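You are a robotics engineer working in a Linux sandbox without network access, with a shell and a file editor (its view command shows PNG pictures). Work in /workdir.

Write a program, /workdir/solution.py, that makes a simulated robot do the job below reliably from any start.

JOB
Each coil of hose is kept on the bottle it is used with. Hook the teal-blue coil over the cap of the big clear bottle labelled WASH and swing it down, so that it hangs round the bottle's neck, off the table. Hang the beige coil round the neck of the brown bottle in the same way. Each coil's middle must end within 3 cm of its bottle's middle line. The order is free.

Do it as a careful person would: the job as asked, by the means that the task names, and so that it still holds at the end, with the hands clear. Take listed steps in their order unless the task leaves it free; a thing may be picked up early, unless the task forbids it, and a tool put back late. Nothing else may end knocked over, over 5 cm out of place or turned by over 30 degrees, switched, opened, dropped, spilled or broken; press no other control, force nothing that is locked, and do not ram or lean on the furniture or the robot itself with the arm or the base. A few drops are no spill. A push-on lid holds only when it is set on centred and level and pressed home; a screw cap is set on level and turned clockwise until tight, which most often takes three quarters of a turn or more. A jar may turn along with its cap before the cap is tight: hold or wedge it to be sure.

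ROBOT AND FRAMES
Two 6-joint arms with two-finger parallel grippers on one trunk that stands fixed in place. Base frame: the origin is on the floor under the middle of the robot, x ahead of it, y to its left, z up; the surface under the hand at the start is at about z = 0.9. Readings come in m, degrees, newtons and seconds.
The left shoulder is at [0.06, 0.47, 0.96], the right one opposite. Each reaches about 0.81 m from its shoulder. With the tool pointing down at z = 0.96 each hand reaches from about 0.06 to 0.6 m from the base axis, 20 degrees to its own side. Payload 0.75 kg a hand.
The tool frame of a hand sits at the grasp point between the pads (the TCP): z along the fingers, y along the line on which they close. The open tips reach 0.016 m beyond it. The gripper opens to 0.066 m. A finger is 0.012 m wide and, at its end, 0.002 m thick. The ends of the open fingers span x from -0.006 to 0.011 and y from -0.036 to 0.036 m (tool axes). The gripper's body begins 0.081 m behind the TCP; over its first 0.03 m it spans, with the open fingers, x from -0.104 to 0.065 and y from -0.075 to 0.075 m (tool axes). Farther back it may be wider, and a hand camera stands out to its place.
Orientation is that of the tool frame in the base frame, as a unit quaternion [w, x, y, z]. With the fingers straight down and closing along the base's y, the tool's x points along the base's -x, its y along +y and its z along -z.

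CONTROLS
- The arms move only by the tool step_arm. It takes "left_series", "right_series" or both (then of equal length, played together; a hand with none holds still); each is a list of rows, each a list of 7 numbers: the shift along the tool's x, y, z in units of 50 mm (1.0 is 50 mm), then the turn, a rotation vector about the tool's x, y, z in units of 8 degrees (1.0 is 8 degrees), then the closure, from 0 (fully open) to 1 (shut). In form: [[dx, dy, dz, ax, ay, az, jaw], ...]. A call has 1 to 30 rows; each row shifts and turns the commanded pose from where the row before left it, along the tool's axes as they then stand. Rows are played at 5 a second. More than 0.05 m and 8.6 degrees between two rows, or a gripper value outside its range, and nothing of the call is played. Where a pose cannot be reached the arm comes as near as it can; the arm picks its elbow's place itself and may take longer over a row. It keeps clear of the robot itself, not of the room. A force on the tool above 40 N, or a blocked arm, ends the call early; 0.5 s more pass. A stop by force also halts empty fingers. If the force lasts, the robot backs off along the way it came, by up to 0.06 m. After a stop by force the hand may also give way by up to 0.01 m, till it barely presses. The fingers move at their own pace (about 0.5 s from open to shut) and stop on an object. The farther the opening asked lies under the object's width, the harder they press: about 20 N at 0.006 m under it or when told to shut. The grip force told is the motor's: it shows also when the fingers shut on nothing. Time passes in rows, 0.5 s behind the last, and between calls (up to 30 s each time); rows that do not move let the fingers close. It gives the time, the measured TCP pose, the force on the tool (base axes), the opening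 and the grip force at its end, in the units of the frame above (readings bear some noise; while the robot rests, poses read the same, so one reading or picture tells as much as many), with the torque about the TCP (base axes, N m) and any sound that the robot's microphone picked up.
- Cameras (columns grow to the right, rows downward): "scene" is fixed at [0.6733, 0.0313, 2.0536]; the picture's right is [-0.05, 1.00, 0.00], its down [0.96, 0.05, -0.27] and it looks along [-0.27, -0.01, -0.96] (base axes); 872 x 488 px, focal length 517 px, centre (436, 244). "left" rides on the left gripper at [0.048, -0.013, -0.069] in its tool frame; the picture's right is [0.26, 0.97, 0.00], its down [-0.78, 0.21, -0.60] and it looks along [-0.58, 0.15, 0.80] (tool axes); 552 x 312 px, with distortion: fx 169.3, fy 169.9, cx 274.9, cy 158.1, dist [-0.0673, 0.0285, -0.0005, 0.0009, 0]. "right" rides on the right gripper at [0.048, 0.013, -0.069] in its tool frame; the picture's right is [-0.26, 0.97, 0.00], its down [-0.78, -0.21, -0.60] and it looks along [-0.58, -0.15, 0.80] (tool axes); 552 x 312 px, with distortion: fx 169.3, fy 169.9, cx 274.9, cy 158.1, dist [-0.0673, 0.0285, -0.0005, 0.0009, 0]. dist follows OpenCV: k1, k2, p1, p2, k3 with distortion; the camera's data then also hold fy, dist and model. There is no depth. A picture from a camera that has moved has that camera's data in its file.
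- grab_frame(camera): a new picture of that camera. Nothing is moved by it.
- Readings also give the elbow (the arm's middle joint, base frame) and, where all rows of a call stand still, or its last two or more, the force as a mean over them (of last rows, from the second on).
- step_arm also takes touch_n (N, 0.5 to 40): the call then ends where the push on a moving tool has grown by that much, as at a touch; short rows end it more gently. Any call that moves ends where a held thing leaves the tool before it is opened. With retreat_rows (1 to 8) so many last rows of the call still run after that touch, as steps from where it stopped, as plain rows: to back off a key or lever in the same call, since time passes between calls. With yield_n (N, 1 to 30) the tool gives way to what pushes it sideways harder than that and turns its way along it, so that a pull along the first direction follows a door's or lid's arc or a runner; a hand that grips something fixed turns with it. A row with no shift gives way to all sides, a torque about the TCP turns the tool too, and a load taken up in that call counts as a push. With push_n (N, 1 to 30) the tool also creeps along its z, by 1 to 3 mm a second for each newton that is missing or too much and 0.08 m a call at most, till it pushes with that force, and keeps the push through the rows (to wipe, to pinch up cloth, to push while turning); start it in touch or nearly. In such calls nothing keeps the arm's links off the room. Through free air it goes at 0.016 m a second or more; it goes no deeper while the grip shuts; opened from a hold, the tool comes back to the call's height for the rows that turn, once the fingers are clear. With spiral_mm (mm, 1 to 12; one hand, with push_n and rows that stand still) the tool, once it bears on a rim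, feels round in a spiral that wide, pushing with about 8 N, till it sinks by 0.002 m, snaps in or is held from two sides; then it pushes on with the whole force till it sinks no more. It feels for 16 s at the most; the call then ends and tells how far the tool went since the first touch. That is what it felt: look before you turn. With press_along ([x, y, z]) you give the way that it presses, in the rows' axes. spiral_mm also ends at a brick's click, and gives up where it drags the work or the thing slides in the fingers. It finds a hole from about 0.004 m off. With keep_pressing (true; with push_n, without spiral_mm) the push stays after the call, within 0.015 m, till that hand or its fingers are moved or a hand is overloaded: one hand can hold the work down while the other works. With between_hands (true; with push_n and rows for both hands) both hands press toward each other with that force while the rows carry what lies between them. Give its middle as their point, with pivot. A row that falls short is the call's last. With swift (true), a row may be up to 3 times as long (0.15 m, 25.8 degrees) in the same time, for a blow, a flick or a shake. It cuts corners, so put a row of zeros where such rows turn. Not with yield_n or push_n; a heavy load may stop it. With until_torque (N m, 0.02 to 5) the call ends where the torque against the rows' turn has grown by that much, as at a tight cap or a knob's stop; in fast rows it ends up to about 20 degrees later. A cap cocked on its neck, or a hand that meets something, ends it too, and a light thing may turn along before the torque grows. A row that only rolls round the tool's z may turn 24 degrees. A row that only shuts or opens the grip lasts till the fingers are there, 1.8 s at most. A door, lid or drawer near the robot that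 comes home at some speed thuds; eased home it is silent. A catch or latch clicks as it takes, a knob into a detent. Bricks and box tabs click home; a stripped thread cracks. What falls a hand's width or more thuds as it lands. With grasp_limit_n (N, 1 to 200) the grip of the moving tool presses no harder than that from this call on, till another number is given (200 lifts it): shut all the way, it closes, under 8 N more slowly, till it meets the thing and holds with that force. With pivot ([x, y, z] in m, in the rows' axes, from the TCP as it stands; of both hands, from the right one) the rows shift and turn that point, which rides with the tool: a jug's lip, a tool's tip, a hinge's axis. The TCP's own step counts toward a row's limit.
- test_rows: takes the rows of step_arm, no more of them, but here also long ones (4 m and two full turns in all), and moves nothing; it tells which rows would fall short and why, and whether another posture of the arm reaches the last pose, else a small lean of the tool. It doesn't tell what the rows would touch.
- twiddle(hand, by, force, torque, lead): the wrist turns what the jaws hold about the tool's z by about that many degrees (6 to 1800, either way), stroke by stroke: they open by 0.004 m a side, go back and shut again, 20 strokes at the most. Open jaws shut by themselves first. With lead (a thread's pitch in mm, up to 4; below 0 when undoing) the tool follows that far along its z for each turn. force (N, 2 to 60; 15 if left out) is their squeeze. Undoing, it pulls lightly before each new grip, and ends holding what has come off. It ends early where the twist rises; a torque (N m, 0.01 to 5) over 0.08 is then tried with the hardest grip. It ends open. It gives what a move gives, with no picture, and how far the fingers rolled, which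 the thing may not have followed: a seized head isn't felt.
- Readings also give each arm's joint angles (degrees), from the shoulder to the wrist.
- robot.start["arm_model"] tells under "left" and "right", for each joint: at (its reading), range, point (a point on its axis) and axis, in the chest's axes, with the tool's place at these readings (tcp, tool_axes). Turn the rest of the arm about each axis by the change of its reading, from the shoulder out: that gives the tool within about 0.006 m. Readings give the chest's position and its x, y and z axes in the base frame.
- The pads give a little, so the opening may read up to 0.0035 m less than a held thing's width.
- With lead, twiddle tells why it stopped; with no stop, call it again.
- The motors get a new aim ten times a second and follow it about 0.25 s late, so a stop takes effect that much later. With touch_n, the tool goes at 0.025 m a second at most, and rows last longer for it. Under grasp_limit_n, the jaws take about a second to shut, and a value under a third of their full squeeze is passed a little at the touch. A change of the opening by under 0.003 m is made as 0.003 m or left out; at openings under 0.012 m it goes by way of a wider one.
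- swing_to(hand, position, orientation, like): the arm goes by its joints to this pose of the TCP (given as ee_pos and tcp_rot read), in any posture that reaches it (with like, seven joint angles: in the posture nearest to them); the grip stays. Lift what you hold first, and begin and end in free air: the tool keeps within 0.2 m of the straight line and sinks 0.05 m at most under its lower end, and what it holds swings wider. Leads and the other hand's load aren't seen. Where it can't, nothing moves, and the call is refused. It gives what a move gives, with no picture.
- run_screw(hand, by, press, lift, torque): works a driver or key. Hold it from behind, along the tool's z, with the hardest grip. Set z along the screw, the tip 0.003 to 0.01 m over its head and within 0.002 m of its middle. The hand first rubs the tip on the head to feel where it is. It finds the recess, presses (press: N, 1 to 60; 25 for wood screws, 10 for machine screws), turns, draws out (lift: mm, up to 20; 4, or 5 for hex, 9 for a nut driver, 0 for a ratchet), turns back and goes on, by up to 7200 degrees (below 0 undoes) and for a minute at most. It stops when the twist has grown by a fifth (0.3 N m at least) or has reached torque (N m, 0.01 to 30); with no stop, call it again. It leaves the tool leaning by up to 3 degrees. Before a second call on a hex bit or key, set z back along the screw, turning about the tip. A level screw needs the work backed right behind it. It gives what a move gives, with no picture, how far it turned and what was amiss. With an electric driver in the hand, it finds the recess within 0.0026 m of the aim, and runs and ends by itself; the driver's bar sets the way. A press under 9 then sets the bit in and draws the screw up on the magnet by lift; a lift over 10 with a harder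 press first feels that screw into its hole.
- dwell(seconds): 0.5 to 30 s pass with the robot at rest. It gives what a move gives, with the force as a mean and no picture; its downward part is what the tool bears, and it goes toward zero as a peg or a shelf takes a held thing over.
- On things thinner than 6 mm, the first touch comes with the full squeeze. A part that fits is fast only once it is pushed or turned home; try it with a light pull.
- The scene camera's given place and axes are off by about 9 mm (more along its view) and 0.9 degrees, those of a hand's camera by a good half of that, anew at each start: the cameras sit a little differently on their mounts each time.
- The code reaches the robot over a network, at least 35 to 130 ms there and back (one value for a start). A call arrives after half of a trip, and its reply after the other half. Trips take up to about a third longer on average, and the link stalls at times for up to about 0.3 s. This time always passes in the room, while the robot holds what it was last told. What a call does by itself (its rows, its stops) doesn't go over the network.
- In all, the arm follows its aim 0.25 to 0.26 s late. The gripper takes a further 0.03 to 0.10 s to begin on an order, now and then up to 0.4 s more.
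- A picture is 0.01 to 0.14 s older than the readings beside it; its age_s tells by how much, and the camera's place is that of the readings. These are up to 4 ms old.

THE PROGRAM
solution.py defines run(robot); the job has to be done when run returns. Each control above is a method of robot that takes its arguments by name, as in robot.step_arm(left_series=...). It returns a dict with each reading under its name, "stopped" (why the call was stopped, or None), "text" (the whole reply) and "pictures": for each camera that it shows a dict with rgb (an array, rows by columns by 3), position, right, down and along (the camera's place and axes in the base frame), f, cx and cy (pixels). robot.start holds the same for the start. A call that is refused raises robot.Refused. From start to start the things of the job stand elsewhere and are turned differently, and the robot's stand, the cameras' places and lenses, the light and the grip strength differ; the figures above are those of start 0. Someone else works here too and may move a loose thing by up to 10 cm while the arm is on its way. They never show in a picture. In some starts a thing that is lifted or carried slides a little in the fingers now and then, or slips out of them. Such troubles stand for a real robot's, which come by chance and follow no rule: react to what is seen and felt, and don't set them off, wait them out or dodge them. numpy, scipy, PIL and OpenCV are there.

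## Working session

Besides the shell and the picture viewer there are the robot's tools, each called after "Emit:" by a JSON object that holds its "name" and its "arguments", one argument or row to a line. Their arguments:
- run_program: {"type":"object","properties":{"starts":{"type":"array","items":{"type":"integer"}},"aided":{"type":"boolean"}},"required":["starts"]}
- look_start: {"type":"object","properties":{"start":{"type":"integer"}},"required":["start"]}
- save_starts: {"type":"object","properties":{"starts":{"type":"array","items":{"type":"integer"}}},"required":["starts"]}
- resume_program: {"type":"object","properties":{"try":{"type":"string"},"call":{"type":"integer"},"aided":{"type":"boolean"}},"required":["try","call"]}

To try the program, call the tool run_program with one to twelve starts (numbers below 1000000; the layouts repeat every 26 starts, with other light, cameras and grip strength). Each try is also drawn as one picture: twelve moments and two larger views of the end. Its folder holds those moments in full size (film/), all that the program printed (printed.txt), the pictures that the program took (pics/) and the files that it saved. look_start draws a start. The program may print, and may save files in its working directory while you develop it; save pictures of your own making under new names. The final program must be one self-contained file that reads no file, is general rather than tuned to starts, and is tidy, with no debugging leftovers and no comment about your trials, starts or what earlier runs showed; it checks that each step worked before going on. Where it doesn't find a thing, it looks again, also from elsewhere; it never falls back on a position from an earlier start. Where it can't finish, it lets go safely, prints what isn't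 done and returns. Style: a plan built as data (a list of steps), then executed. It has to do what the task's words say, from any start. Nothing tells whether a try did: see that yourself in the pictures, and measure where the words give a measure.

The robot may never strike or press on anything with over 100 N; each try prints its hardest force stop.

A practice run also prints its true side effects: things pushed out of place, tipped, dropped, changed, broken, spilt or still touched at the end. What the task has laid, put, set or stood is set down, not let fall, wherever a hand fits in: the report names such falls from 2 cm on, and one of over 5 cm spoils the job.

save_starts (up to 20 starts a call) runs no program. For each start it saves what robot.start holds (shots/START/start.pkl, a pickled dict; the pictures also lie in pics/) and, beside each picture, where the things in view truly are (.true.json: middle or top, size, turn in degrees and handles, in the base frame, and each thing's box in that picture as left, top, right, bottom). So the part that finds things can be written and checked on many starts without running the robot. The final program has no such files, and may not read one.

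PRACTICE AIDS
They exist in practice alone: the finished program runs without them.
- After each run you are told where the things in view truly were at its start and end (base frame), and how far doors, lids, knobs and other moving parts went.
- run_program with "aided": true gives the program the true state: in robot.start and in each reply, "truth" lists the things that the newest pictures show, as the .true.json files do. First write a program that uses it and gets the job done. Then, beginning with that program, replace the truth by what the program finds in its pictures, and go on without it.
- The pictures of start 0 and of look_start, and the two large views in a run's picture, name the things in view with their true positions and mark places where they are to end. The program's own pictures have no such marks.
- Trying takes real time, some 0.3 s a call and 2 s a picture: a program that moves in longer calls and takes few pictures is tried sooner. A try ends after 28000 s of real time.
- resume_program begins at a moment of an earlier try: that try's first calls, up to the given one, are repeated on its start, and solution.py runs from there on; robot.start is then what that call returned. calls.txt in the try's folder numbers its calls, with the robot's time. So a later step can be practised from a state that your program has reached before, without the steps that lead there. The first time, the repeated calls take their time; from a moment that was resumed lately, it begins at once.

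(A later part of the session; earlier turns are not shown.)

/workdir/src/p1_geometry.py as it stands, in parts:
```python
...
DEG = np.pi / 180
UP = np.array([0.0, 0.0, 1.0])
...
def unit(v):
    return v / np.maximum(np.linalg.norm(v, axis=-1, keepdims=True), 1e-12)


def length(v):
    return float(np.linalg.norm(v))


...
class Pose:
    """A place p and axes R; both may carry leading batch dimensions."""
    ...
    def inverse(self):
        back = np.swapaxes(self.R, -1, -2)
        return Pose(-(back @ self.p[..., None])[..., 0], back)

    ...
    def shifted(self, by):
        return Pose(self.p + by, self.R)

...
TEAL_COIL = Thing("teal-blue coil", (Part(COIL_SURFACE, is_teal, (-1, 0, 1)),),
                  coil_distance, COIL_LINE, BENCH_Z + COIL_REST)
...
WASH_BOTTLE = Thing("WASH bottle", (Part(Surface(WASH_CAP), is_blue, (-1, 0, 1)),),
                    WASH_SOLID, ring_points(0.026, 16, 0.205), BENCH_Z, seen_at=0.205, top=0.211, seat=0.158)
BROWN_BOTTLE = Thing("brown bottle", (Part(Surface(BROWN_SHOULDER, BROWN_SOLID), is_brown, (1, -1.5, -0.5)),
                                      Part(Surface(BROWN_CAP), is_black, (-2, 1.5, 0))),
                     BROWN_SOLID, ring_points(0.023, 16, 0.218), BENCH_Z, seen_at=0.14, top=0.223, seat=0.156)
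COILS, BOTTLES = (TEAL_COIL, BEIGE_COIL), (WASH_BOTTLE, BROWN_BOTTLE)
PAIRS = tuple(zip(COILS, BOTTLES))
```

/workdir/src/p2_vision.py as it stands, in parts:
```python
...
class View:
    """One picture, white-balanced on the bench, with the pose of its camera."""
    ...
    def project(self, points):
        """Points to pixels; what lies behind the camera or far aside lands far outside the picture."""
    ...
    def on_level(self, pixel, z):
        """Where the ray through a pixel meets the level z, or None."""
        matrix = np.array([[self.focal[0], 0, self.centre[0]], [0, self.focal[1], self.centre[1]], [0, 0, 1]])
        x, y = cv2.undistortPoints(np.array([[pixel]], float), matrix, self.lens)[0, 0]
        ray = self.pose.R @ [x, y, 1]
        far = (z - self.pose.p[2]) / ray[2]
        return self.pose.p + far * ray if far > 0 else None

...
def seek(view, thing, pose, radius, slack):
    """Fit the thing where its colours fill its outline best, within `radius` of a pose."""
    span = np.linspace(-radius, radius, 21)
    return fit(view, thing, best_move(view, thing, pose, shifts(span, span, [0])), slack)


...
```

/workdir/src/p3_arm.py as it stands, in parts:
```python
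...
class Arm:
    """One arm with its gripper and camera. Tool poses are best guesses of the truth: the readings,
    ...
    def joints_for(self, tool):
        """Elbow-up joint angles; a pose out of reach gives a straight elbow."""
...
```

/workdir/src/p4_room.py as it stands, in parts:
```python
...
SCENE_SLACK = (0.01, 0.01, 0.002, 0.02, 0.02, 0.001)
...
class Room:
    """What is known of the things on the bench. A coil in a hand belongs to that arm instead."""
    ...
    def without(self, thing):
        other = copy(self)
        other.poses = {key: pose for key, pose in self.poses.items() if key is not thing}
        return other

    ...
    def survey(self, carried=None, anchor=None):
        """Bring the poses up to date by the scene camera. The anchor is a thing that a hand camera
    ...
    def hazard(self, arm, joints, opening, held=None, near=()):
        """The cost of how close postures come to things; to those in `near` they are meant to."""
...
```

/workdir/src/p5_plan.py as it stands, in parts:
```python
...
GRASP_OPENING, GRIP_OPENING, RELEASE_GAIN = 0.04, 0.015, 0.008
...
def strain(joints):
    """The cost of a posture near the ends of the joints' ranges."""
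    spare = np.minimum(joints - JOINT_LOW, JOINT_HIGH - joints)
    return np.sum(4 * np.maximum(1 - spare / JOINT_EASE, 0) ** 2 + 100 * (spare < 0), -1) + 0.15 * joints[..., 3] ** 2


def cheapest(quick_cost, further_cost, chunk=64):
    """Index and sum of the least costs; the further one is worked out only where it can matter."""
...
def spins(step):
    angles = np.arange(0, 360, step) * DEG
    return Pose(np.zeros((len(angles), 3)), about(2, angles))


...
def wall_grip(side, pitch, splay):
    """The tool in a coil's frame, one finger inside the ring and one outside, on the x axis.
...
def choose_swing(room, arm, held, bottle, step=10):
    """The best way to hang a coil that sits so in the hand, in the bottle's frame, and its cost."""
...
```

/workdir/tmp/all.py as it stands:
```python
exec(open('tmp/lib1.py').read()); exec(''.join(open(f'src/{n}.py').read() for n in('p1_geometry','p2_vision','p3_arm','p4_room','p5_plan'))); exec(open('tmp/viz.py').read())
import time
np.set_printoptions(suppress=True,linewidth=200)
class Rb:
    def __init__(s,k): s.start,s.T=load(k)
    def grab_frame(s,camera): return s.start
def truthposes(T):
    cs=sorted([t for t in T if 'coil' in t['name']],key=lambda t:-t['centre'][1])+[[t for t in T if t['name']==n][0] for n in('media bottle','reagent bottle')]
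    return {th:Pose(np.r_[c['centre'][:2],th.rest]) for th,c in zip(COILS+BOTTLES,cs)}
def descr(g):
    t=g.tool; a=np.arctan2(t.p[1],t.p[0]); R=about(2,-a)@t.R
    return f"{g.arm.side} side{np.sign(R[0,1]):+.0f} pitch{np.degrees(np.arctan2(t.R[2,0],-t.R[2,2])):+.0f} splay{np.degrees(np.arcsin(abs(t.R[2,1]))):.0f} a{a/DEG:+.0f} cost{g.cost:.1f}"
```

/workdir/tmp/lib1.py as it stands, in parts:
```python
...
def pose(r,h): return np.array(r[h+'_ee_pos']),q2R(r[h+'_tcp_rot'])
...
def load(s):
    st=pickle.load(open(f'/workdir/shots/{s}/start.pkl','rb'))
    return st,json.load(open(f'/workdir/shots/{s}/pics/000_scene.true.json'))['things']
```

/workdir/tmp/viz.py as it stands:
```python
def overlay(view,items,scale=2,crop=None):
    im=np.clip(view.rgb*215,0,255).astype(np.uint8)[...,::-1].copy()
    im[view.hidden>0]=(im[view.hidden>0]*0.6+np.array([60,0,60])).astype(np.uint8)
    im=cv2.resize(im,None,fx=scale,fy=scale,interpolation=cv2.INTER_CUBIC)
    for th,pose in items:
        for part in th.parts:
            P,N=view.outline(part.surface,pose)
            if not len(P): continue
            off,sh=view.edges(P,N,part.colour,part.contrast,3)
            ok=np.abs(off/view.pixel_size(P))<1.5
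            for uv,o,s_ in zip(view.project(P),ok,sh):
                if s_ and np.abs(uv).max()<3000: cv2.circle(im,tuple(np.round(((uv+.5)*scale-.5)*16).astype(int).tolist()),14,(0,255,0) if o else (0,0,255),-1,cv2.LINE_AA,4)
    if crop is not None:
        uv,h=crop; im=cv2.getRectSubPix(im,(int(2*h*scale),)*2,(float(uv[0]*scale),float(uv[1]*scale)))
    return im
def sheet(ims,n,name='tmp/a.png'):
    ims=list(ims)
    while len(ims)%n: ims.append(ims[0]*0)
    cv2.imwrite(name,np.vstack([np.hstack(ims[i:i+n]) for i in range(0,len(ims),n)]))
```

View /workdir/tmp/a.png

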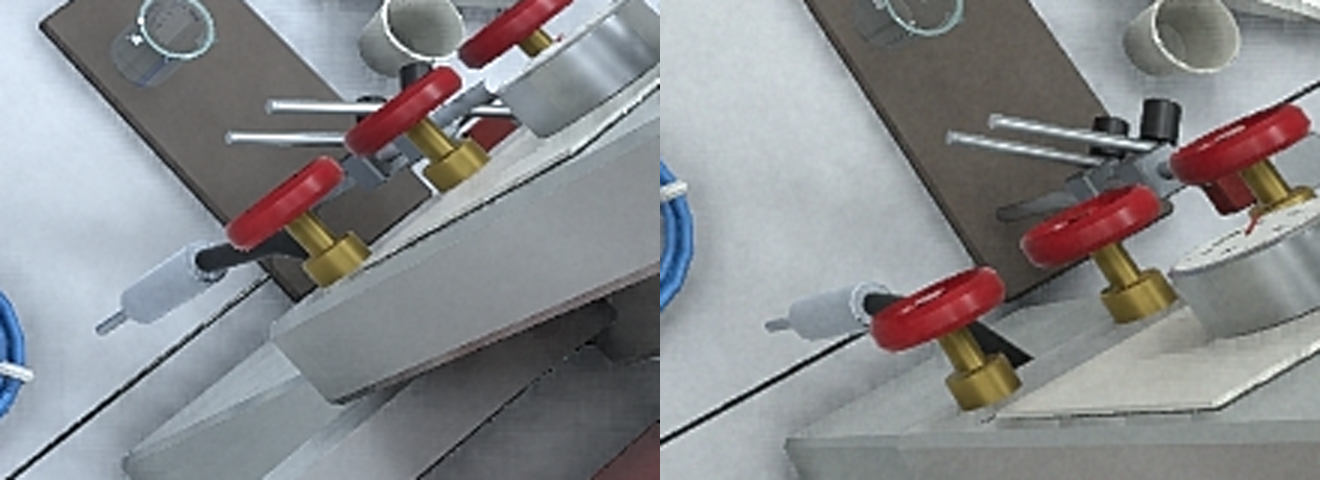

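```bash
cd /workdir; cat > tmp/t.py <<'E'
exec(open('tmp/all.py').read())
off={7:(139,0,0,0),25:(235,0,660,0),16:(153,0,0,420),22:(53,0,660,420),1:(652,238,0,0),24:(628,315,660,0)}
pts={'nozzle tip':{7:(540,232),25:(1132,68),16:(490,705),22:(1236,765),1:(98,330),24:(768,326)},
'nozzle top':{7:(492,72),16:(450,543),22:(1167,590),1:(205,260),24:(872,302)},
'upper rod end':{7:(262,324),25:(842,125),16:(195,735),1:(270,106),24:(992,121)},
'lower rod end':{7:(290,368),25:(860,170),16:(222,780),1:(230,137),24:(948,137)},
'pillar corner':{7:(526,252),25:(1103,80),16:(480,708),22:(1240,765),1:(125,462),24:(787,440)},
'mid valve':{22:(822,450),1:(405,110),24:(1090,222)}}
for name,obs in pts.items():
    A=np.zeros((3,3));B=np.zeros(3)
    for k,uv in obs.items():
        r=Rb(k); b=np.array([t for t in r.T if t['name']=='beaker'][0]['centre'])*[1,1,0]; v=View(r.start['pictures']['scene'])
        c=[t for t in r.T if 'coil' in t['name']]; P=truthposes(r.T); s=seek(v,TEAL_COIL,P[TEAL_COIL],0.05,SCENE_SLACK); e=(s.pose.p-P[TEAL_COIL].p)*[1,1,0]
        x0,y0,ox,oy=off[k]; px=((uv[0]-ox)/3+x0,(uv[1]-oy)/3+y0); d=unit(v.on_level(px,0.9)-e-v.pose.p); M=np.eye(3)-np.outer(d,d); A+=M;B+=M@(v.pose.p-b)
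    print(name,np.linalg.solve(A,B).round(3))
for k in range(26):
    r=Rb(k); b=[t for t in r.T if t['name']=='beaker']
    if b: P=truthposes(r.T); print(k,b[0]['centre'][:2],[(P[t].p-b[0]['centre'])[:2].round(2).tolist() for t in COILS+BOTTLES])
E
python tmp/t.py
```

```text
nozzle tip [ 0.118 -0.214  1.023]
nozzle top [ 0.118 -0.216  1.166]
upper rod end [ 0.078 -0.063  1.074]
lower rod end [ 0.078 -0.065  1.026]
pillar corner [ 0.19  -0.199  0.905]
mid valve [ 0.124 -0.139  1.279]
0 [0.614, 0.272] [[0.08, -0.2], [-0.08, -0.59], [-0.24, -0.31], [-0.22, -0.48]]
1 [0.614, 0.422] [[0.06, -0.26], [-0.07, -0.57], [-0.19, -0.33], [-0.21, -0.48]]
2 [0.564, 0.322] [[0.05, -0.13], [-0.09, -0.59], [-0.27, -0.19], [-0.24, -0.51]]
3 [0.664, 0.372] [[-0.02, -0.18], [-0.11, -0.61], [-0.21, -0.19], [-0.23, -0.37]]
4 [0.564, 0.372] [[0.05, -0.13], [-0.07, -0.56], [-0.21, -0.29], [-0.22, -0.54]]
5 [0.564, 0.372] [[-0.05, -0.17], [-0.12, -0.6], [-0.22, -0.26], [-0.14, -0.44]]
6 [0.614, 0.422] [[-0.0, -0.3], [-0.14, -0.6], [-0.18, -0.16], [-0.17, -0.44]]
7 [0.564, 0.372] [[0.02, -0.18], [-0.08, -0.44], [-0.23, -0.25], [-0.22, -0.57]]
8 [0.564, 0.372] [[-0.04, -0.28], [-0.12, -0.64], [-0.25, -0.28], [-0.21, -0.46]]
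9 [0.564, 0.322] [[-0.05, -0.18], [-0.14, -0.6], [-0.2, -0.2], [-0.25, -0.43]]
10 [0.564, 0.372] [[0.04, -0.22], [-0.14, -0.63], [-0.26, -0.21], [-0.19, -0.47]]
11 [0.664, 0.472] [[-0.01, -0.28], [-0.08, -0.64], [-0.16, -0.18], [-0.22, -0.46]]
12 [0.664, 0.372] [[-0.14, -0.09], [-0.14, -0.57], [-0.26, -0.25], [-0.22, -0.42]]
13 [0.564, 0.372] [[-0.01, -0.22], [-0.09, -0.61], [-0.25, -0.17], [-0.25, -0.45]]
14 [0.614, 0.372] [[-0.05, -0.24], [-0.15, -0.61], [-0.24, -0.21], [-0.14, -0.41]]
15 [0.614, 0.322] [[0.02, -0.18], [-0.15, -0.64], [-0.15, -0.29], [-0.16, -0.46]]
16 [0.564, 0.372] [[0.05, -0.19], [-0.21, -0.58], [-0.22, -0.24], [-0.25, -0.41]]
17 [0.614, 0.272] [[-0.05, -0.31], [-0.06, -0.54], [-0.24, -0.26], [-0.22, -0.54]]
18 [0.564, 0.372] [[-0.05, -0.3], [-0.19, -0.59], [-0.21, -0.27], [-0.19, -0.44]]
19 [0.564, 0.372] [[-0.04, -0.18], [-0.17, -0.62], [-0.27, -0.26], [-0.27, -0.43]]
20 [0.614, 0.322] [[-0.04, -0.21], [-0.1, -0.6], [-0.25, -0.28], [-0.27, -0.44]]
21 [0.564, 0.372] [[-0.17, -0.19], [-0.06, -0.62], [-0.18, -0.35], [-0.23, -0.54]]
22 [0.614, 0.422] [[-0.06, -0.25], [-0.12, -0.63], [-0.25, -0.29], [-0.15, -0.48]]
24 [0.614, 0.372] [[0.03, -0.24], [-0.09, -0.57], [-0.2, -0.23], [-0.18, -0.41]]
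25 [0.564, 0.322] [[-0.05, -0.2], [-0.09, -0.62], [-0.23, -0.27], [-0.26, -0.52]]
```

```bash
cd /workdir; cat > tmp/rec.py <<'E'
import pickle,glob
TH={t.name:t for t in COILS+BOTTLES}
def recs(run): return pickle.load(open(f'{run}/dev.pkl','rb'))['views']
def mkview(v):
    w=View(v['pic'],v['white']); w.pose=Pose(*v['pose']); w.hidden=np.unpackbits(v['hidden'])[:w.hidden.size].reshape(w.hidden.shape).copy(); return w
def truep(v,th,near):
    name='tied hose coil' if th in COILS else 'bottle cap'; h={WASH_BOTTLE:.199,BROWN_BOTTLE:.213}.get(th,0)
    c=[t for t in v['truth'] or [] if t['name']==name and (th in COILS or abs(t['centre'][2]-.9-h)<.004)]
    t=min(c,key=lambda t:length(np.array(t['centre'])-near-h*UP),default=None)
    return None if t is None else (np.array(t['centre'])-h*UP,t['tilt'])
E
awk '/== find beige/{f=1} f' runs/009_start11/dev.txt | grep -v "call " | grep -v "scene teal" | grep -E "pic|grasp" | sed -n 1,26p | cut -c1-200
cat > tmp/t.py <<'E'
exec(open('tmp/all.py').read()); exec(open('tmp/rec.py').read())
ims=[]
for run,ns in (('runs/009_start11',None),('runs/009_start1',(27,29,31,36))):
    R=[v for v in recs(run) if v['cam']=='right']
    al=sorted({v['n'] for v in R}); print(al)
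    for n in ns or [al[i] for i in (0,3,4,8)]:
        vs=[v for v in R if v['n']==n]; w=mkview(vs[0]); items=[]
        for v in vs:
            th=TH[v['thing']]
            items.append((th,Pose(*v['seen']) if v['seen'] else Pose(truep(v,th,np.array([.4,0,.9]))[0])))
        ims.append(overlay(w,items,1.25))
sheet(ims,2)
E
python tmp/t.py
```

```text
    grasp right side+1 pitch-48 splay10 a-143 cost2.4
    pic21 right brown bottle: score 0.43 (sup 0.69 shown 0.40 n 84) at [0.44, 0.017, 1.11] lean 1.7 ERR [-0.4, 4.5, -3.4] truetilt 0
    grasp right side+1 pitch-48 splay10 a-143 cost2.4
    pic24 right beige coil: score 0.47 (sup 0.48 shown 0.99 n 135) at [0.583, -0.155, 0.93] lean 6.3 ERR [2.6, 9.0, 16.9] truetilt 0
    pic25 scene WASH bottle: score 0.93 (sup 0.93 shown 1.00 n 39) at [0.504, 0.307, 1.099] lean 0.0 ERR [2.2, 14.9, -0.1] truetilt 0
    pic26 right beige coil: score 0.59 (sup 0.72 shown 0.66 n 179) at [0.58, -0.164, 0.911] lean 4.4 ERR [-0.1, 0.0, -1.7] truetilt 0
    pic28 in hand: score 0.44 (sup 0.60 shown 0.53 n 100) at [0.584, -0.176, 0.969] lean 3.7 ERR [2.7, -4.7, 0.6] truetilt 3 change [9.1, 2.3, -2.0] [ 0.4 -2.8 -5.2] pinch [53.8, 0.0, 5.3]
    pic30 in hand: score 0.39 (sup 0.47 shown 0.70 n 107) at [0.377, -0.041, 1.194] lean 19.8 ERR [-6.1, 6.3, -13.5] truetilt 20 change [0.0, 0.0, 0.0] [0. 0. 0.] pinch [53.8, 0.0, 5.3]
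    pic32 in hand: score 0.38 (sup 0.46 shown 0.69 n 104) at [0.376, -0.038, 1.195] lean 20.2 ERR [-5.8, 6.0, -13.9] truetilt 21 change [0.0, 0.0, 0.0] [0. 0. 0.] pinch [53.8, 0.0, 5.3]
    pic34 in hand: score 0.39 (sup 0.44 shown 0.77 n 104) at [0.376, -0.038, 1.195] lean 20.2 ERR [-6.7, 6.0, -14.1] truetilt 21 change [0.0, 0.0, 0.0] [0. 0. 0.] pinch [53.8, 0.0, 5.3]
    pic36 in hand: score 0.39 (sup 0.47 shown 0.70 n 105) at [0.376, -0.04, 1.194] lean 19.8 ERR [-6.7, 5.8, -14.1] truetilt 21 change [0.0, 0.0, 0.0] [0. 0. 0.] pinch [53.8, 0.0, 5.3]
    pic37 scene beige coil: score 0.97 (sup 0.97 shown 1.00 n 129) at [0.549, -0.097, 0.914] lean 0.5 ERR [1.1, -1.4, 0.6] truetilt 0
    grasp right side+1 pitch-40 splay0 a-147 cost0.6
    pic39 right beige coil: score 0.69 (sup 0.80 shown 0.74 n 198) at [0.547, -0.097, 0.913] lean 2.2 ERR [-1.5, -0.8, -0.5] truetilt 0
    pic41 right beige coil: score 0.69 (sup 0.81 shown 0.71 n 198) at [0.55, -0.099, 0.913] lean 0.7 ERR [1.5, -2.5, 0.3] truetilt 0
    pic43 in hand: score 0.51 (sup 0.83 shown 0.39 n 109) at [0.55, -0.105, 0.965] lean 1.5 ERR [0.1, -3.9, 1.1] truetilt 2 change [2.9, 3.3, -7.4] [ 1.3  0.6 -6.5] pinch [52.1, 0.0, -1.7]
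    pic45 in hand: score 0.42 (sup 0.67 shown 0.39 n 90) at [0.372, -0.012, 1.206] lean 21.6 ERR [-3.7, -3.8, -3.7] truetilt 26 change [0.8, -0.9, 0.3] [ 1.1  0.1 -0.3] pinch [53.0, 0.0, -0.9]
    pic45 right brown bottle: score 0.26 (sup 0.64 shown 0.16 n 37) NOT FOUND
    pic47 scene brown bottle: score 0.80 (sup 0.80 shown 1.00 n 59) at [0.44, 0.014, 1.113] lean 0.3 ERR [0.1, 2.1, -0.0] truetilt 0
    pic48 in hand: score 0.43 (sup 0.70 shown 0.38 n 90) at [0.372, -0.01, 1.206] lean 22.2 ERR [-3.9, -4.3, -3.3] truetilt 26 change [0.0, 0.5, 0.1] [ 0. -0. -0.] pinch [52.5, 0.0, -0.8]
    pic48 right brown bottle: score 0.21 (sup 0.53 shown 0.15 n 31) NOT FOUND
    pic50 scene brown bottle: score 0.81 (sup 0.81 shown 1.00 n 59) at [0.44, 0.014, 1.113] lean 0.4 ERR [0.2, 2.2, 0.0] truetilt 0
    pic51 in hand: score 0.46 (sup 0.73 shown 0.39 n 97) at [0.37, -0.012, 1.206] lean 22.5 ERR [-3.7, -4.8, -3.3] truetilt 27 change [0.0, -0.1, -0.4] [ 0.1  0.2 -0.3] pinch [52.6, 0.0, -0.9]
    pic51 right brown bottle: score 0.22 (sup 0.58 shown 0.15 n 33) NOT FOUND
    pic53 scene brown bottle: score 0.80 (sup 0.80 shown 1.00 n 57) at [0.44, 0.014, 1.113] lean 0.2 ERR [0.5, 1.8, 0.0] truetilt 0
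    pic54 in hand: score 0.45 (sup 0.73 shown 0.38 n 91) at [0.37, -0.012, 1.207] lean 22.6 ERR [-2.9, -4.7, -3.4] truetilt 27 change [-0.6, 0.0, 0.1] [-0.1  0.1  0.6] pinch [52.5, 0.0, -1.2]
[21, 24, 26, 28, 30, 32, 34, 36, 39, 41, 43, 45, 48, 51, 54]
[21, 25, 27, 29, 31, 33, 36, 39, 42, 45, 48, 51, 53, 55]
```

View /workdir/tmp/a.png

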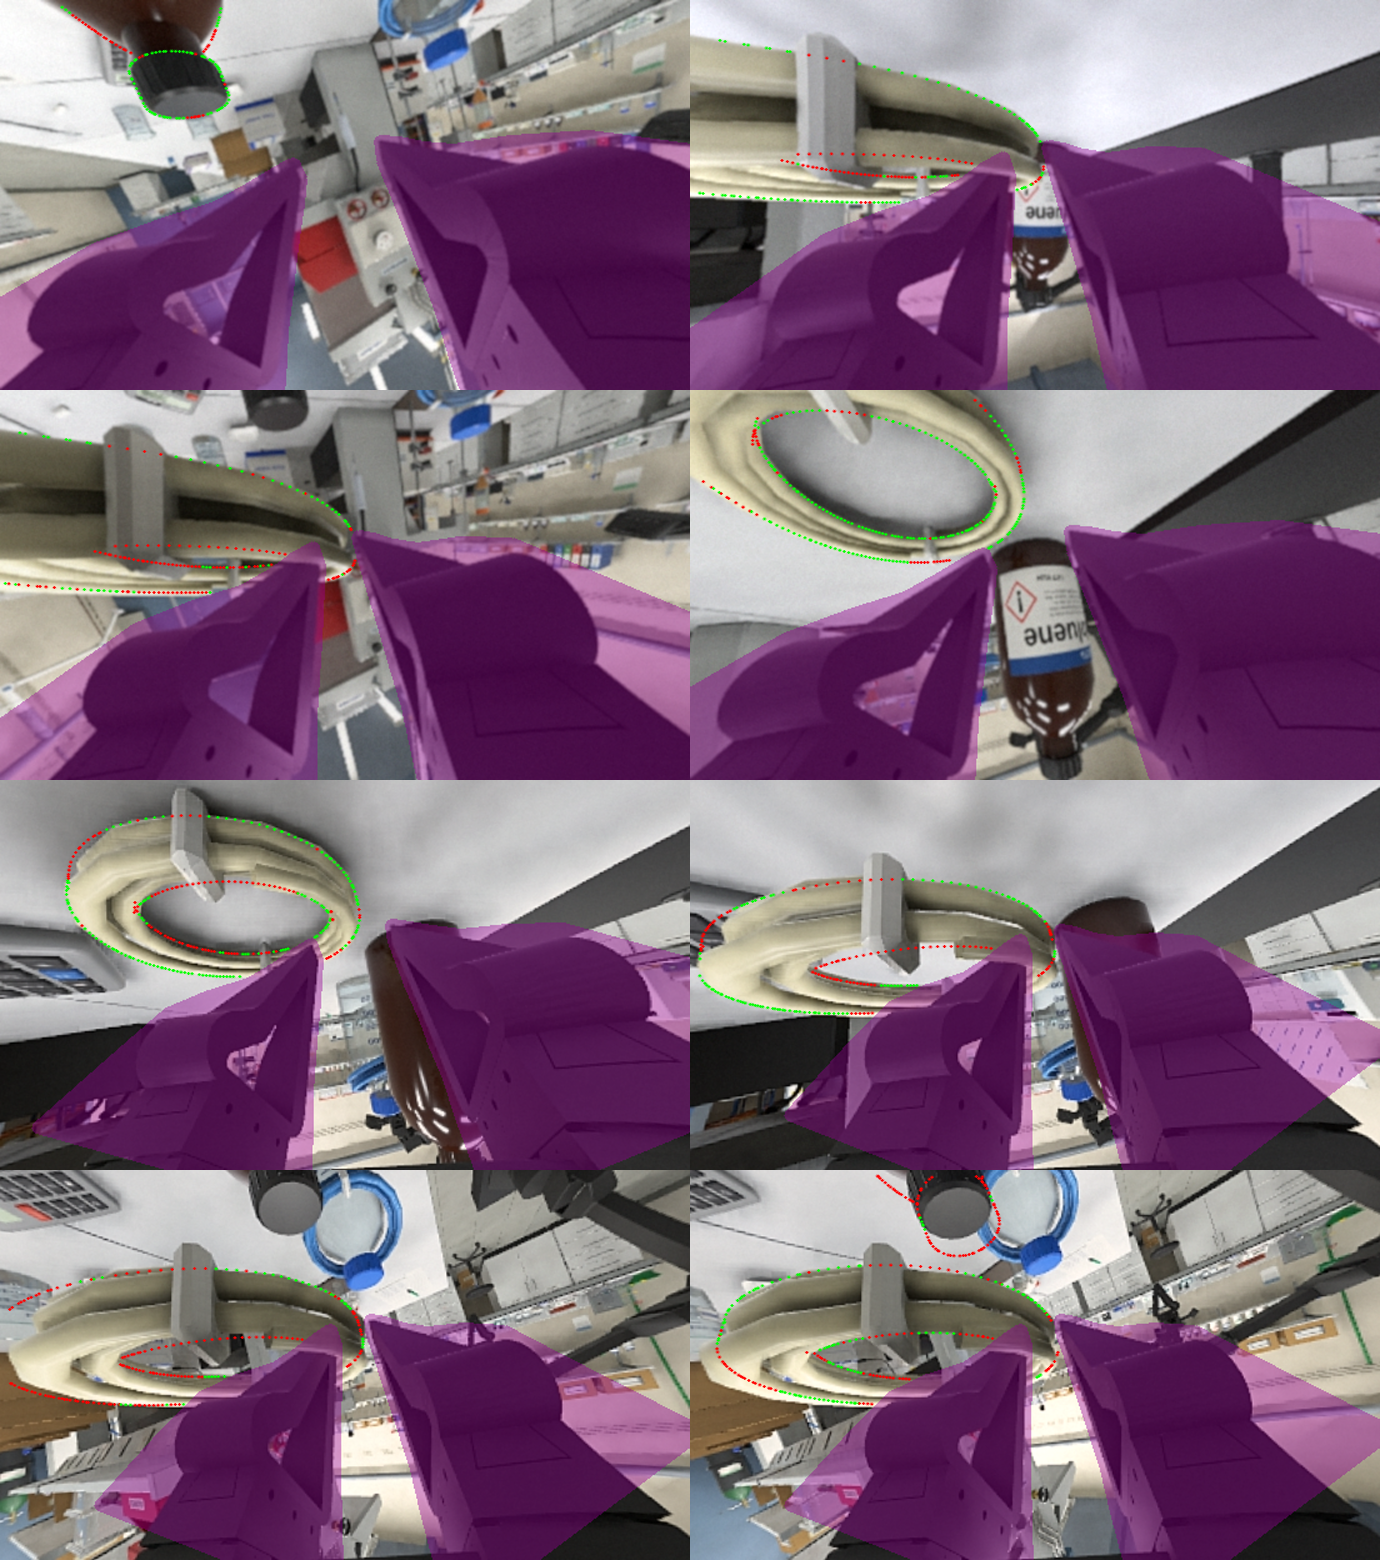

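```bash
cd /workdir; cat > tmp/t.py <<'E'
exec(open('tmp/all.py').read())
for k in range(26):
    r=Rb(k); arms=[Arm(r,s) for s in("left","right")]; room=Room(r,arms); room.survey(); room.poses=truthposes(r.T)
    for coil,bottle in PAIRS:
        out=[]
        for arm in arms:
          for pitch in (0,15,24,32,39):
            for side in (-1,1):
                tools=spins(10)@wall_grip(side,pitch*DEG,0); down=room.poses[coil]@tools
                J=np.stack([arm.joints_for(down),arm.joints_for(down.shifted(.04*UP))],1)
                b,c=cheapest(strain(J).max(1),lambda bt: room.hazard(arm,J[bt],GRASP_OPENING,near=[coil]).max(1),12)
                held=wall_grip(side,pitch*DEG,0).inverse()
                sw,c2=choose_swing(room.without(coil),arm,held,bottle,15)
                if c2<60:
                    q=arm.joints_for(room.poses[bottle]@sw@held.inverse())/DEG
                    out.append((min(c,99),c2,arm.side[0],side,pitch,int(J[b][:,2].min()/DEG),int(q[:,2].min()),int(np.abs(q[:,5]).max())))
        a=min(out,key=lambda o:o[0]+o[1]); h=min(out,key=lambda o:o[1])
        f=lambda o:f"{o[2]}{o[3]:+d} p{o[4]} g{o[0]:.1f}(q2 {o[5]}) s{o[1]:.1f}(q2 {o[6]} q5 {o[7]})"
        print(k,coil.name[:5],f(a),' | best hang',f(h) if h is not a and h[1]<a[1]-1 else '')
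E
time python tmp/t.py
```

```text
0 teal- r-1 p32 g99.0(q2 0) s1.4(q2 35 q5 143)  | best hang 
0 beige r-1 p24 g0.0(q2 60) s0.8(q2 55 q5 149)  | best hang 
1 teal- l+1 p39 g0.3(q2 41) s2.2(q2 52 q5 150)  | best hang 
1 beige r-1 p32 g0.0(q2 46) s2.2(q2 30 q5 150)  | best hang 
2 teal- l+1 p15 g0.4(q2 36) s1.4(q2 52 q5 149)  | best hang 
2 beige r-1 p15 g0.0(q2 63) s0.8(q2 55 q5 141)  | best hang 
3 teal- l+1 p32 g1.9(q2 33) s1.0(q2 52 q5 147)  | best hang 
3 beige r-1 p32 g0.0(q2 71) s2.8(q2 41 q5 157)  | best hang 
4 teal- l+1 p24 g0.0(q2 59) s1.8(q2 42 q5 148)  | best hang 
4 beige r-1 p0 g0.0(q2 45) s1.4(q2 50 q5 10)  | best hang 
5 teal- l+1 p15 g0.0(q2 71) s0.6(q2 37 q5 153)  | best hang 
5 beige r-1 p39 g0.3(q2 79) s2.4(q2 39 q5 148)  | best hang 
6 teal- l-1 p39 g0.8(q2 39) s2.5(q2 75 q5 149)  | best hang l-1 p0 g99.0(q2 0) s1.5(q2 51 q5 13)
6 beige r-1 p32 g0.0(q2 58) s4.1(q2 45 q5 155)  | best hang 
7 teal- l+1 p15 g0.0(q2 49) s1.4(q2 44 q5 153)  | best hang 
7 beige r-1 p32 g0.6(q2 32) s1.7(q2 72 q5 156)  | best hang 
8 teal- l+1 p15 g0.0(q2 47) s0.6(q2 39 q5 148)  | best hang 
8 beige r-1 p24 g0.0(q2 102) s1.8(q2 37 q5 148)  | best hang 
9 teal- l+1 p15 g0.9(q2 51) s0.7(q2 35 q5 156)  | best hang 
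9 beige r-1 p15 g0.0(q2 82) s0.8(q2 39 q5 149)  | best hang 
10 teal- l+1 p15 g0.3(q2 32) s0.6(q2 58 q5 153)  | best hang 
10 beige r-1 p24 g0.0(q2 75) s1.7(q2 37 q5 153)  | best hang 
11 teal- l+1 p39 g0.5(q2 41) s2.5(q2 63 q5 141)  | best hang 
11 beige r-1 p32 g0.0(q2 55) s3.7(q2 36 q5 157)  | best hang 
12 teal- l+1 p24 g0.0(q2 87) s1.6(q2 37 q5 140)  | best hang 
12 beige r-1 p39 g0.3(q2 81) s2.4(q2 29 q5 149)  | best hang 
13 teal- l+1 p15 g0.0(q2 49) s1.0(q2 63 q5 142)  | best hang 
13 beige r-1 p24 g0.0(q2 93) s1.3(q2 40 q5 143)  | best hang 
14 teal- l+1 p15 g0.9(q2 30) s1.4(q2 42 q5 144)  | best hang 
14 beige r-1 p32 g0.0(q2 67) s3.2(q2 39 q5 149)  | best hang 
15 teal- l+1 p32 g0.3(q2 42) s3.4(q2 48 q5 151)  | best hang 
15 beige r-1 p32 g0.0(q2 79) s2.3(q2 36 q5 143)  | best hang 
16 teal- l+1 p15 g0.1(q2 35) s1.1(q2 44 q5 156)  | best hang 
16 beige r-1 p32 g0.0(q2 83) s1.2(q2 40 q5 137)  | best hang 
17 teal- r+1 p39 g0.3(q2 48) s3.5(q2 26 q5 149)  | best hang 
17 beige r-1 p15 g0.5(q2 55) s1.0(q2 54 q5 142)  | best hang 
18 teal- l+1 p32 g0.6(q2 43) s1.0(q2 56 q5 145)  | best hang 
18 beige r-1 p32 g0.0(q2 79) s2.1(q2 41 q5 146)  | best hang 
19 teal- l+1 p15 g0.0(q2 67) s1.0(q2 47 q5 148)  | best hang 
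19 beige r-1 p24 g0.0(q2 76) s1.7(q2 37 q5 140)  | best hang 
20 teal- l+1 p32 g0.0(q2 58) s1.2(q2 36 q5 143)  | best hang 
20 beige r-1 p15 g0.0(q2 80) s0.9(q2 34 q5 154)  | best hang 
21 teal- l+1 p39 g0.3(q2 82) s1.8(q2 38 q5 140)  | best hang 
21 beige r-1 p0 g0.1(q2 74) s1.4(q2 52 q5 9)  | best hang 
22 teal- l+1 p15 g0.1(q2 49) s1.0(q2 37 q5 141)  | best hang 
22 beige r-1 p24 g0.0(q2 85) s2.4(q2 36 q5 152)  | best hang 
23 teal- l+1 p32 g0.1(q2 35) s1.0(q2 45 q5 155)  | best hang 
23 beige r-1 p32 g0.0(q2 67) s3.3(q2 40 q5 154)  | best hang 
24 teal- l+1 p32 g0.3(q2 34) s1.8(q2 51 q5 139)  | best hang 
24 beige r-1 p24 g0.0(q2 78) s3.0(q2 38 q5 156)  | best hang 
25 teal- l+1 p24 g0.0(q2 64) s1.1(q2 35 q5 144)  | best hang 
25 beige r-1 p15 g0.0(q2 82) s1.0(q2 59 q5 140)  | best hang 
real	0m24.270s
user	0m24.098s
sys	0m0.428s
```

```bash
cd /workdir; grep -v "call " runs/009_start0/dev.txt | grep -v "scene " | grep -B22 -A3 "cannot reach" | cut -c1-190; echo; grep -v "call " runs/009_start4/dev.txt | grep -v "scene " | grep -B10 -A12 "cannot reach" | cut -c1-190; cat > tmp/t.py <<'E'
exec(open('tmp/all.py').read()); import pickle,glob
for run in sorted(glob.glob('runs/00[89]*')):
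    C=pickle.load(open(run+'/dev.pkl','rb'))['calls']; out=[]
    for s in('left','right'):
        q=np.array([c['r'][s+'_joint angles'] for c in C if c['side']==s and not c['r']['stopped']]); F=np.array([length(c['r'][s+'_wrist_force']) for c in C if c['side']==s and not c['r']['stopped']])
        out.append(s[0]+' '+' '.join(f"{lo}:{F[m].max():.0f}" for lo in range(20,80,10) if (m:=(q[:,3]>=lo)&(q[:,3]<lo+10)).any()))
    print(run,out)
E
python tmp/t.py
```

```text
      -> at [0.533, -0.321, 0.913] lean 0.0 ERR [-2.3, -1.7, 0.0] truetilt 0 skew [ 0.5 -2.9 -0.2] lift -3.0
     move miss [0.2, -0.5, -0.4] q [ 8. 47. 52.  9. 97. 28.]
     move miss [0.3, 1.4, -0.4] q [ 8. 48. 53.  9. 95. 28.]
== lift beige coil t=163.4 cpu=19
     move miss [-0.3, -1.1, -0.6] q [  8.  46.  46.   9. 103.  30.]
    pic33 in hand: score 0.55 (sup 0.78 shown 0.49 n 134) at [0.534, -0.32, 0.963] lean 1.6 ERR [-3.1, -1.8, 0.3] truetilt 1 change [-0.5, 1.0, -2.3] [-1.4  1.2 -0.8] pinch [56.0, -0.0, 0.3]
== carry beige coil t=167.0 cpu=19
    swing cost 1.0 tilt 20 up [0.34 0.  ] off 8
     move miss [1.2, -0.8, 0.6] q [  40.   22.   36.    9.   97. -144.]
    pic35 in hand: score 0.52 (sup 0.75 shown 0.47 n 138) at [0.4, -0.202, 1.195] lean 24.0 ERR [1.2, -3.0, -6.2] truetilt 28 change [-0.4, -2.5, 0.2] [-14.8   0.8  -0.7] pinch [53.5, 0.0, 1
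    pic35 right brown bottle: score 0.80 (sup 0.80 shown 1.00 n 147) at [0.392, -0.217, 1.107] lean 4.5 ERR [-6.1, -7.0, -5.9] truetilt 0
      -> at [0.4, -0.214, 1.113] lean 0.0 ERR [2.3, -4.3, 0.0] truetilt 0 skew [ 1.5  1.2 -1.7] lift 3.8
== hook beige coil t=179.2 cpu=20
     move miss [2.0, -0.2, 0.1] q [  35.   37.   17.   22.  118. -143.]
    pic37 in hand: score 0.48 (sup 0.69 shown 0.48 n 122) at [0.4, -0.204, 1.169] lean 21.8 ERR [4.0, -4.4, 4.8] truetilt 22 change [-0.2, -0.2, 5.5] [-2.4 -1.7 -0.6] pinch [53.3, -0.0, 5.2]
    pic37 right brown bottle: score 0.62 (sup 0.72 shown 0.74 n 106) at [0.401, -0.213, 1.111] lean 1.7 ERR [2.6, -3.1, -2.2] truetilt 0
      -> at [0.403, -0.214, 1.113] lean 0.0 ERR [5.2, -3.5, 0.0] truetilt 0 skew [ 0.9  2.7 -2.2] lift 5.3
     move miss [-0.6, 0.1, 1.6] q [  34.   30.   43.   21.  104. -151.]
    pic39 in hand: score 0.45 (sup 0.64 shown 0.48 n 116) at [0.401, -0.206, 1.104] lean 17.9 ERR [4.3, -3.2, 8.0] truetilt 18 change [-0.2, -0.0, -2.0] [-0.9  2.1 -0.2] pinch [53.1, -0.0, 5
== swing_down beige coil t=189.0 cpu=20
     move miss [-0.6, 0.3, 0.1] q [  45.   41.   35.   -2.  114. -145.]
== let_go beige coil t=193.5 cpu=20
!! SETBACK the right arm cannot reach the next pose
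== back_off beige coil t=194.9 cpu=20
     move miss [3.0, 3.8, -5.1] q [  45.   33.   30.   -2.  107. -146.]
== find beige coil t=197.3 cpu=20

== lift teal-blue coil t=45.4 cpu=6
     move miss [0.5, -0.1, -1.8] q [ -25.   48.   42.   -7.   78. -155.]
    pic9 in hand: score 0.60 (sup 1.00 shown 0.35 n 126) at [0.609, 0.242, 0.962] lean 0.2 ERR [0.0, 1.5, -0.6] truetilt 1 change [-1.2, -0.7, -3.2] [0.7 0.2 1.7] pinch [55.7, 0.0, -1.3]
== carry teal-blue coil t=48.8 cpu=6
    swing cost 2.7 tilt 20 up [0.34 0.  ] off 8
     move miss [-0.6, 0.7, 2.4] q [-61.  16.  49.   1.  86. 152.]
    pic11 in hand: score 0.52 (sup 0.96 shown 0.29 n 104) at [0.322, 0.115, 1.193] lean 27.1 ERR [2.3, 6.0, 0.5] truetilt 29 change [2.0, 0.2, 1.2] [11.5  1.  -2.3] pinch [55.5, 0.0, 0.6]
    pic11 left WASH bottle: score 0.99 (sup 0.99 shown 1.00 n 74) at [0.355, 0.092, 1.091] lean 0.8 ERR [5.6, 7.5, -8.0] truetilt 0
      -> at [0.353, 0.092, 1.099] lean 0.0 ERR [3.9, 7.5, 0.0] truetilt 0 skew [ 0.6  0.6 -0.1] lift 9.1
== hook teal-blue coil t=68.6 cpu=8
!! SETBACK the left arm cannot reach the next pose
== back_off teal-blue coil t=68.6 cpu=8
== find teal-blue coil t=68.6 cpu=8
== carry teal-blue coil t=68.6 cpu=8
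    swing cost 1.8 tilt 20 up [ 0.17 -0.3 ] off 8
     move miss [-1.2, -0.6, 1.3] q [-39.   4.  65.   0.  86.  -3.]
    pic14 in hand: score 0.46 (sup 0.86 shown 0.29 n 94) at [0.329, 0.184, 1.196] lean 26.3 ERR [0.7, 6.0, 9.8] truetilt 29 change [-2.5, 0.2, -0.4] [ 0.5 -0.8  2.6] pinch [55.3, 0.0, -0.4]
    pic14 left WASH bottle: score 1.00 (sup 1.00 shown 1.00 n 75) at [0.342, 0.086, 1.101] lean 0.7 ERR [-6.5, 1.3, 1.6] truetilt 0
      -> at [0.344, 0.087, 1.099] lean 0.0 ERR [-5.3, 1.7, 0.0] truetilt 0 skew [0.1 0.2 0.2] lift 8.2
== hook teal-blue coil t=78.6 cpu=9
     move miss [-0.1, -0.3, 0.2] q [-52.  30.  34.  14. 103.  -6.]
    pic16 in hand: score 0.48 (sup 0.88 shown 0.30 n 97) at [0.348, 0.093, 1.162] lean 20.0 ERR [1.1, 7.2, 9.2] truetilt 23 change [0.8, 0.2, -0.3] [-0.3  0.4 -0.8] pinch [55.1, 0.0, -0.4]
    pic16 left WASH bottle: score 0.97 (sup 0.97 shown 1.00 n 99) at [0.347, 0.092, 1.101] lean 0.9 ERR [-1.6, 7.2, 2.2] truetilt 0
runs/008_start5 ['l 30:36 40:33 50:25 60:28 70:8', 'r 40:32 50:26 60:24 70:24']
runs/009_start0 ['l 30:11 40:37 50:31 60:27 70:19', 'r 20:29 40:28 50:25 60:14 70:20']
runs/009_start1 ['l 40:26 50:26 60:23 70:19', 'r 50:23 60:24 70:22']
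runs/009_start11 ['l 40:36 50:28 60:23', 'r 40:32 50:39 60:19 70:22']Traceback (most recent call last):
  File "/workdir/tmp/t.py", line 6, in <module>
    out.append(s[0]+' '+' '.join(f"{lo}:{F[m].max():.0f}" for lo in range(20,80,10) if (m:=(q[:,3]>=lo)&(q[:,3]<lo+10)).any()))
                        ~~~~~~~~^^^^^^^^^^^^^^^^^^^^^^^^^^^^^^^^^^^^^^^^^^^^^^^^^^^^^^^^^^^^^^^^^^^^^^^^^^^^^^^^^^^^^^^^^^^^^^
  File "/workdir/tmp/t.py", line 6, in <genexpr>
    out.append(s[0]+' '+' '.join(f"{lo}:{F[m].max():.0f}" for lo in range(20,80,10) if (m:=(q[:,3]>=lo)&(q[:,3]<lo+10)).any()))
                                                                                            ~^^^^^
IndexError: too many indices for array: array is 1-dimensional, but 2 were indexed
```

```bash
cd /workdir; cat > tmp/t.py <<'E'
exec(open('tmp/all.py').read()); exec(open('tmp/rec.py').read())
import re
for run in sorted(glob.glob('runs/00[89]*')):
    # lift in force when each picture was taken
    lifts={};cur={'left':0,'right':0};last=None
    for l in open(run+'/dev.txt'):
        m=re.search(r'pic(\d+) (left|right|in hand)',l)
        if m: lifts.setdefault(int(m[1]),dict(cur)); last=m[2] if m[2]!='in hand' else last
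        m=re.search(r'lift (-?[\d.]+)$',l.strip())
        if m and '->' in l: cur[last]=float(m[1])
    line={}
    for v in recs(run):
        if v['cam']=='scene' or v['seen'] is None: continue
        th=TH[v['thing']]; p=Pose(*v['seen']); h={WASH_BOTTLE:.199,BROWN_BOTTLE:.213}.get(th,0); c=p.p+h*p.axis
        t=truep(v,th,c-h*UP)
        if t is None: continue
        e=(c-t[0]-h*UP)*1000; e[2]-=lifts[v['n']][v['cam']]
        if length(e)>40: continue
        line.setdefault(v['cam'],[]).append(f"{'H' if v['tag']=='hand' else {WASH_BOTTLE:'W',BROWN_BOTTLE:'B'}.get(th,'c')}{(c[2]-.9)*100:.0f}:{e[2]:.0f}")
    for k,x in line.items(): print(run[5:],k,' '.join(x[:22]))
E
python tmp/t.py
```

```text
008_start5 left W20:-3 c2:0 c1:1 H7:2 H32:5 W19:-5 H26:2 W19:-11 H20:1 c16:-2
008_start5 right B21:-3 c2:3 c1:5 H6:6 H29:8 B21:5 H27:7 H20:7 H31:7 B21:0 H27:7 B21:-2 H21:12 c16:7
009_start0 left W18:-14 c2:-3 c1:-4 H8:-6 H28:-16 W19:-17 H26:-7 H19:-14
009_start0 right B20:-10 c2:2 c1:3 H6:3 H29:-3 B21:-3 H27:1 B21:-6 H20:3
009_start1 left W19:-11 c2:-4 c1:-2 H6:-4 H30:-3 W19:-12 H26:-3 W20:-12 H21:-4 c16:-6
009_start1 right B21:-2 c2:11 c1:9 H6:5 H30:-1 H30:0 H29:2 H29:1 B21:5 c2:10 c1:8 H6:7
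009_start11 left W19:-6 c2:2 c1:4 H6:4 H28:5 W19:-1 H26:4 W20:-3 H20:4 c14:2
009_start11 right B21:-3 c3:16 c1:8 H7:8 H29:-6 H30:-7 H29:-7 H29:-7 c1:7 c1:8 H7:9 H31:4 H31:5 H31:5 H31:4
009_start17 right W18:-18 c3:-4 c1:-4 H6:-3 H28:-7 W18:-24 H26:-6 H20:-7 c15:-4 B23:-6 c1:-5 c1:-2 H7:-2 H32:0 B21:-4 H27:-3 B21:-10 H21:-1 c16:-8
009_start2 left W19:-10 c2:3 c1:5 H6:5 H30:0 W19:-8 H26:5 W21:-1 H20:4 c15:4
009_start2 right B21:-5 c2:2 c1:3 H6:2 H33:-1 B20:-10 H27:1 B21:-8 H21:2 c16:-0
009_start4 left W19:-12 c2:-1 c1:-0 H6:-1 H29:0 W19:-8 H30:1 W20:-7 H26:1 W20:-6 H21:0
009_start4 right B21:-3 c2:2 c1:1 H6:1 H29:2 B21:-5 H27:4 B21:-6 H21:4 c16:2
```

```bash
cd /workdir; cat > tmp/t.py <<'E'
exec(open('tmp/all.py').read()); exec(open('tmp/rec.py').read())
ims={WASH_BOTTLE:[],BROWN_BOTTLE:[]}
for run in sorted(glob.glob('runs/00[89]*')):
    for v in recs(run):
        th=TH[v['thing']]
        if v['cam']=='scene' or v['seen'] is None or th in COILS: continue
        w=mkview(v); p=Pose(*v['seen']); c=p.p+(th.top-.012)*p.axis
        ims[th].append((length(c-w.pose.p),overlay(w,[(th,p)],2.2,(w.project(c),62))))
o=[]
for th in BOTTLES:
    a=sorted(ims[th],key=lambda x:x[0]); a=a[::max(1,len(a)//10)][:10]; print([round(x[0],3) for x in a]); o+=[x[1] for x in a]
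sheet(o,5)
E
python tmp/t.py
```

```text
[0.148, 0.16, 0.167, 0.186, 0.192, 0.202, 0.211, 0.219, 0.23, 0.233]
[0.16, 0.16, 0.165, 0.165, 0.166, 0.167, 0.169, 0.177, 0.184, 0.195]
```

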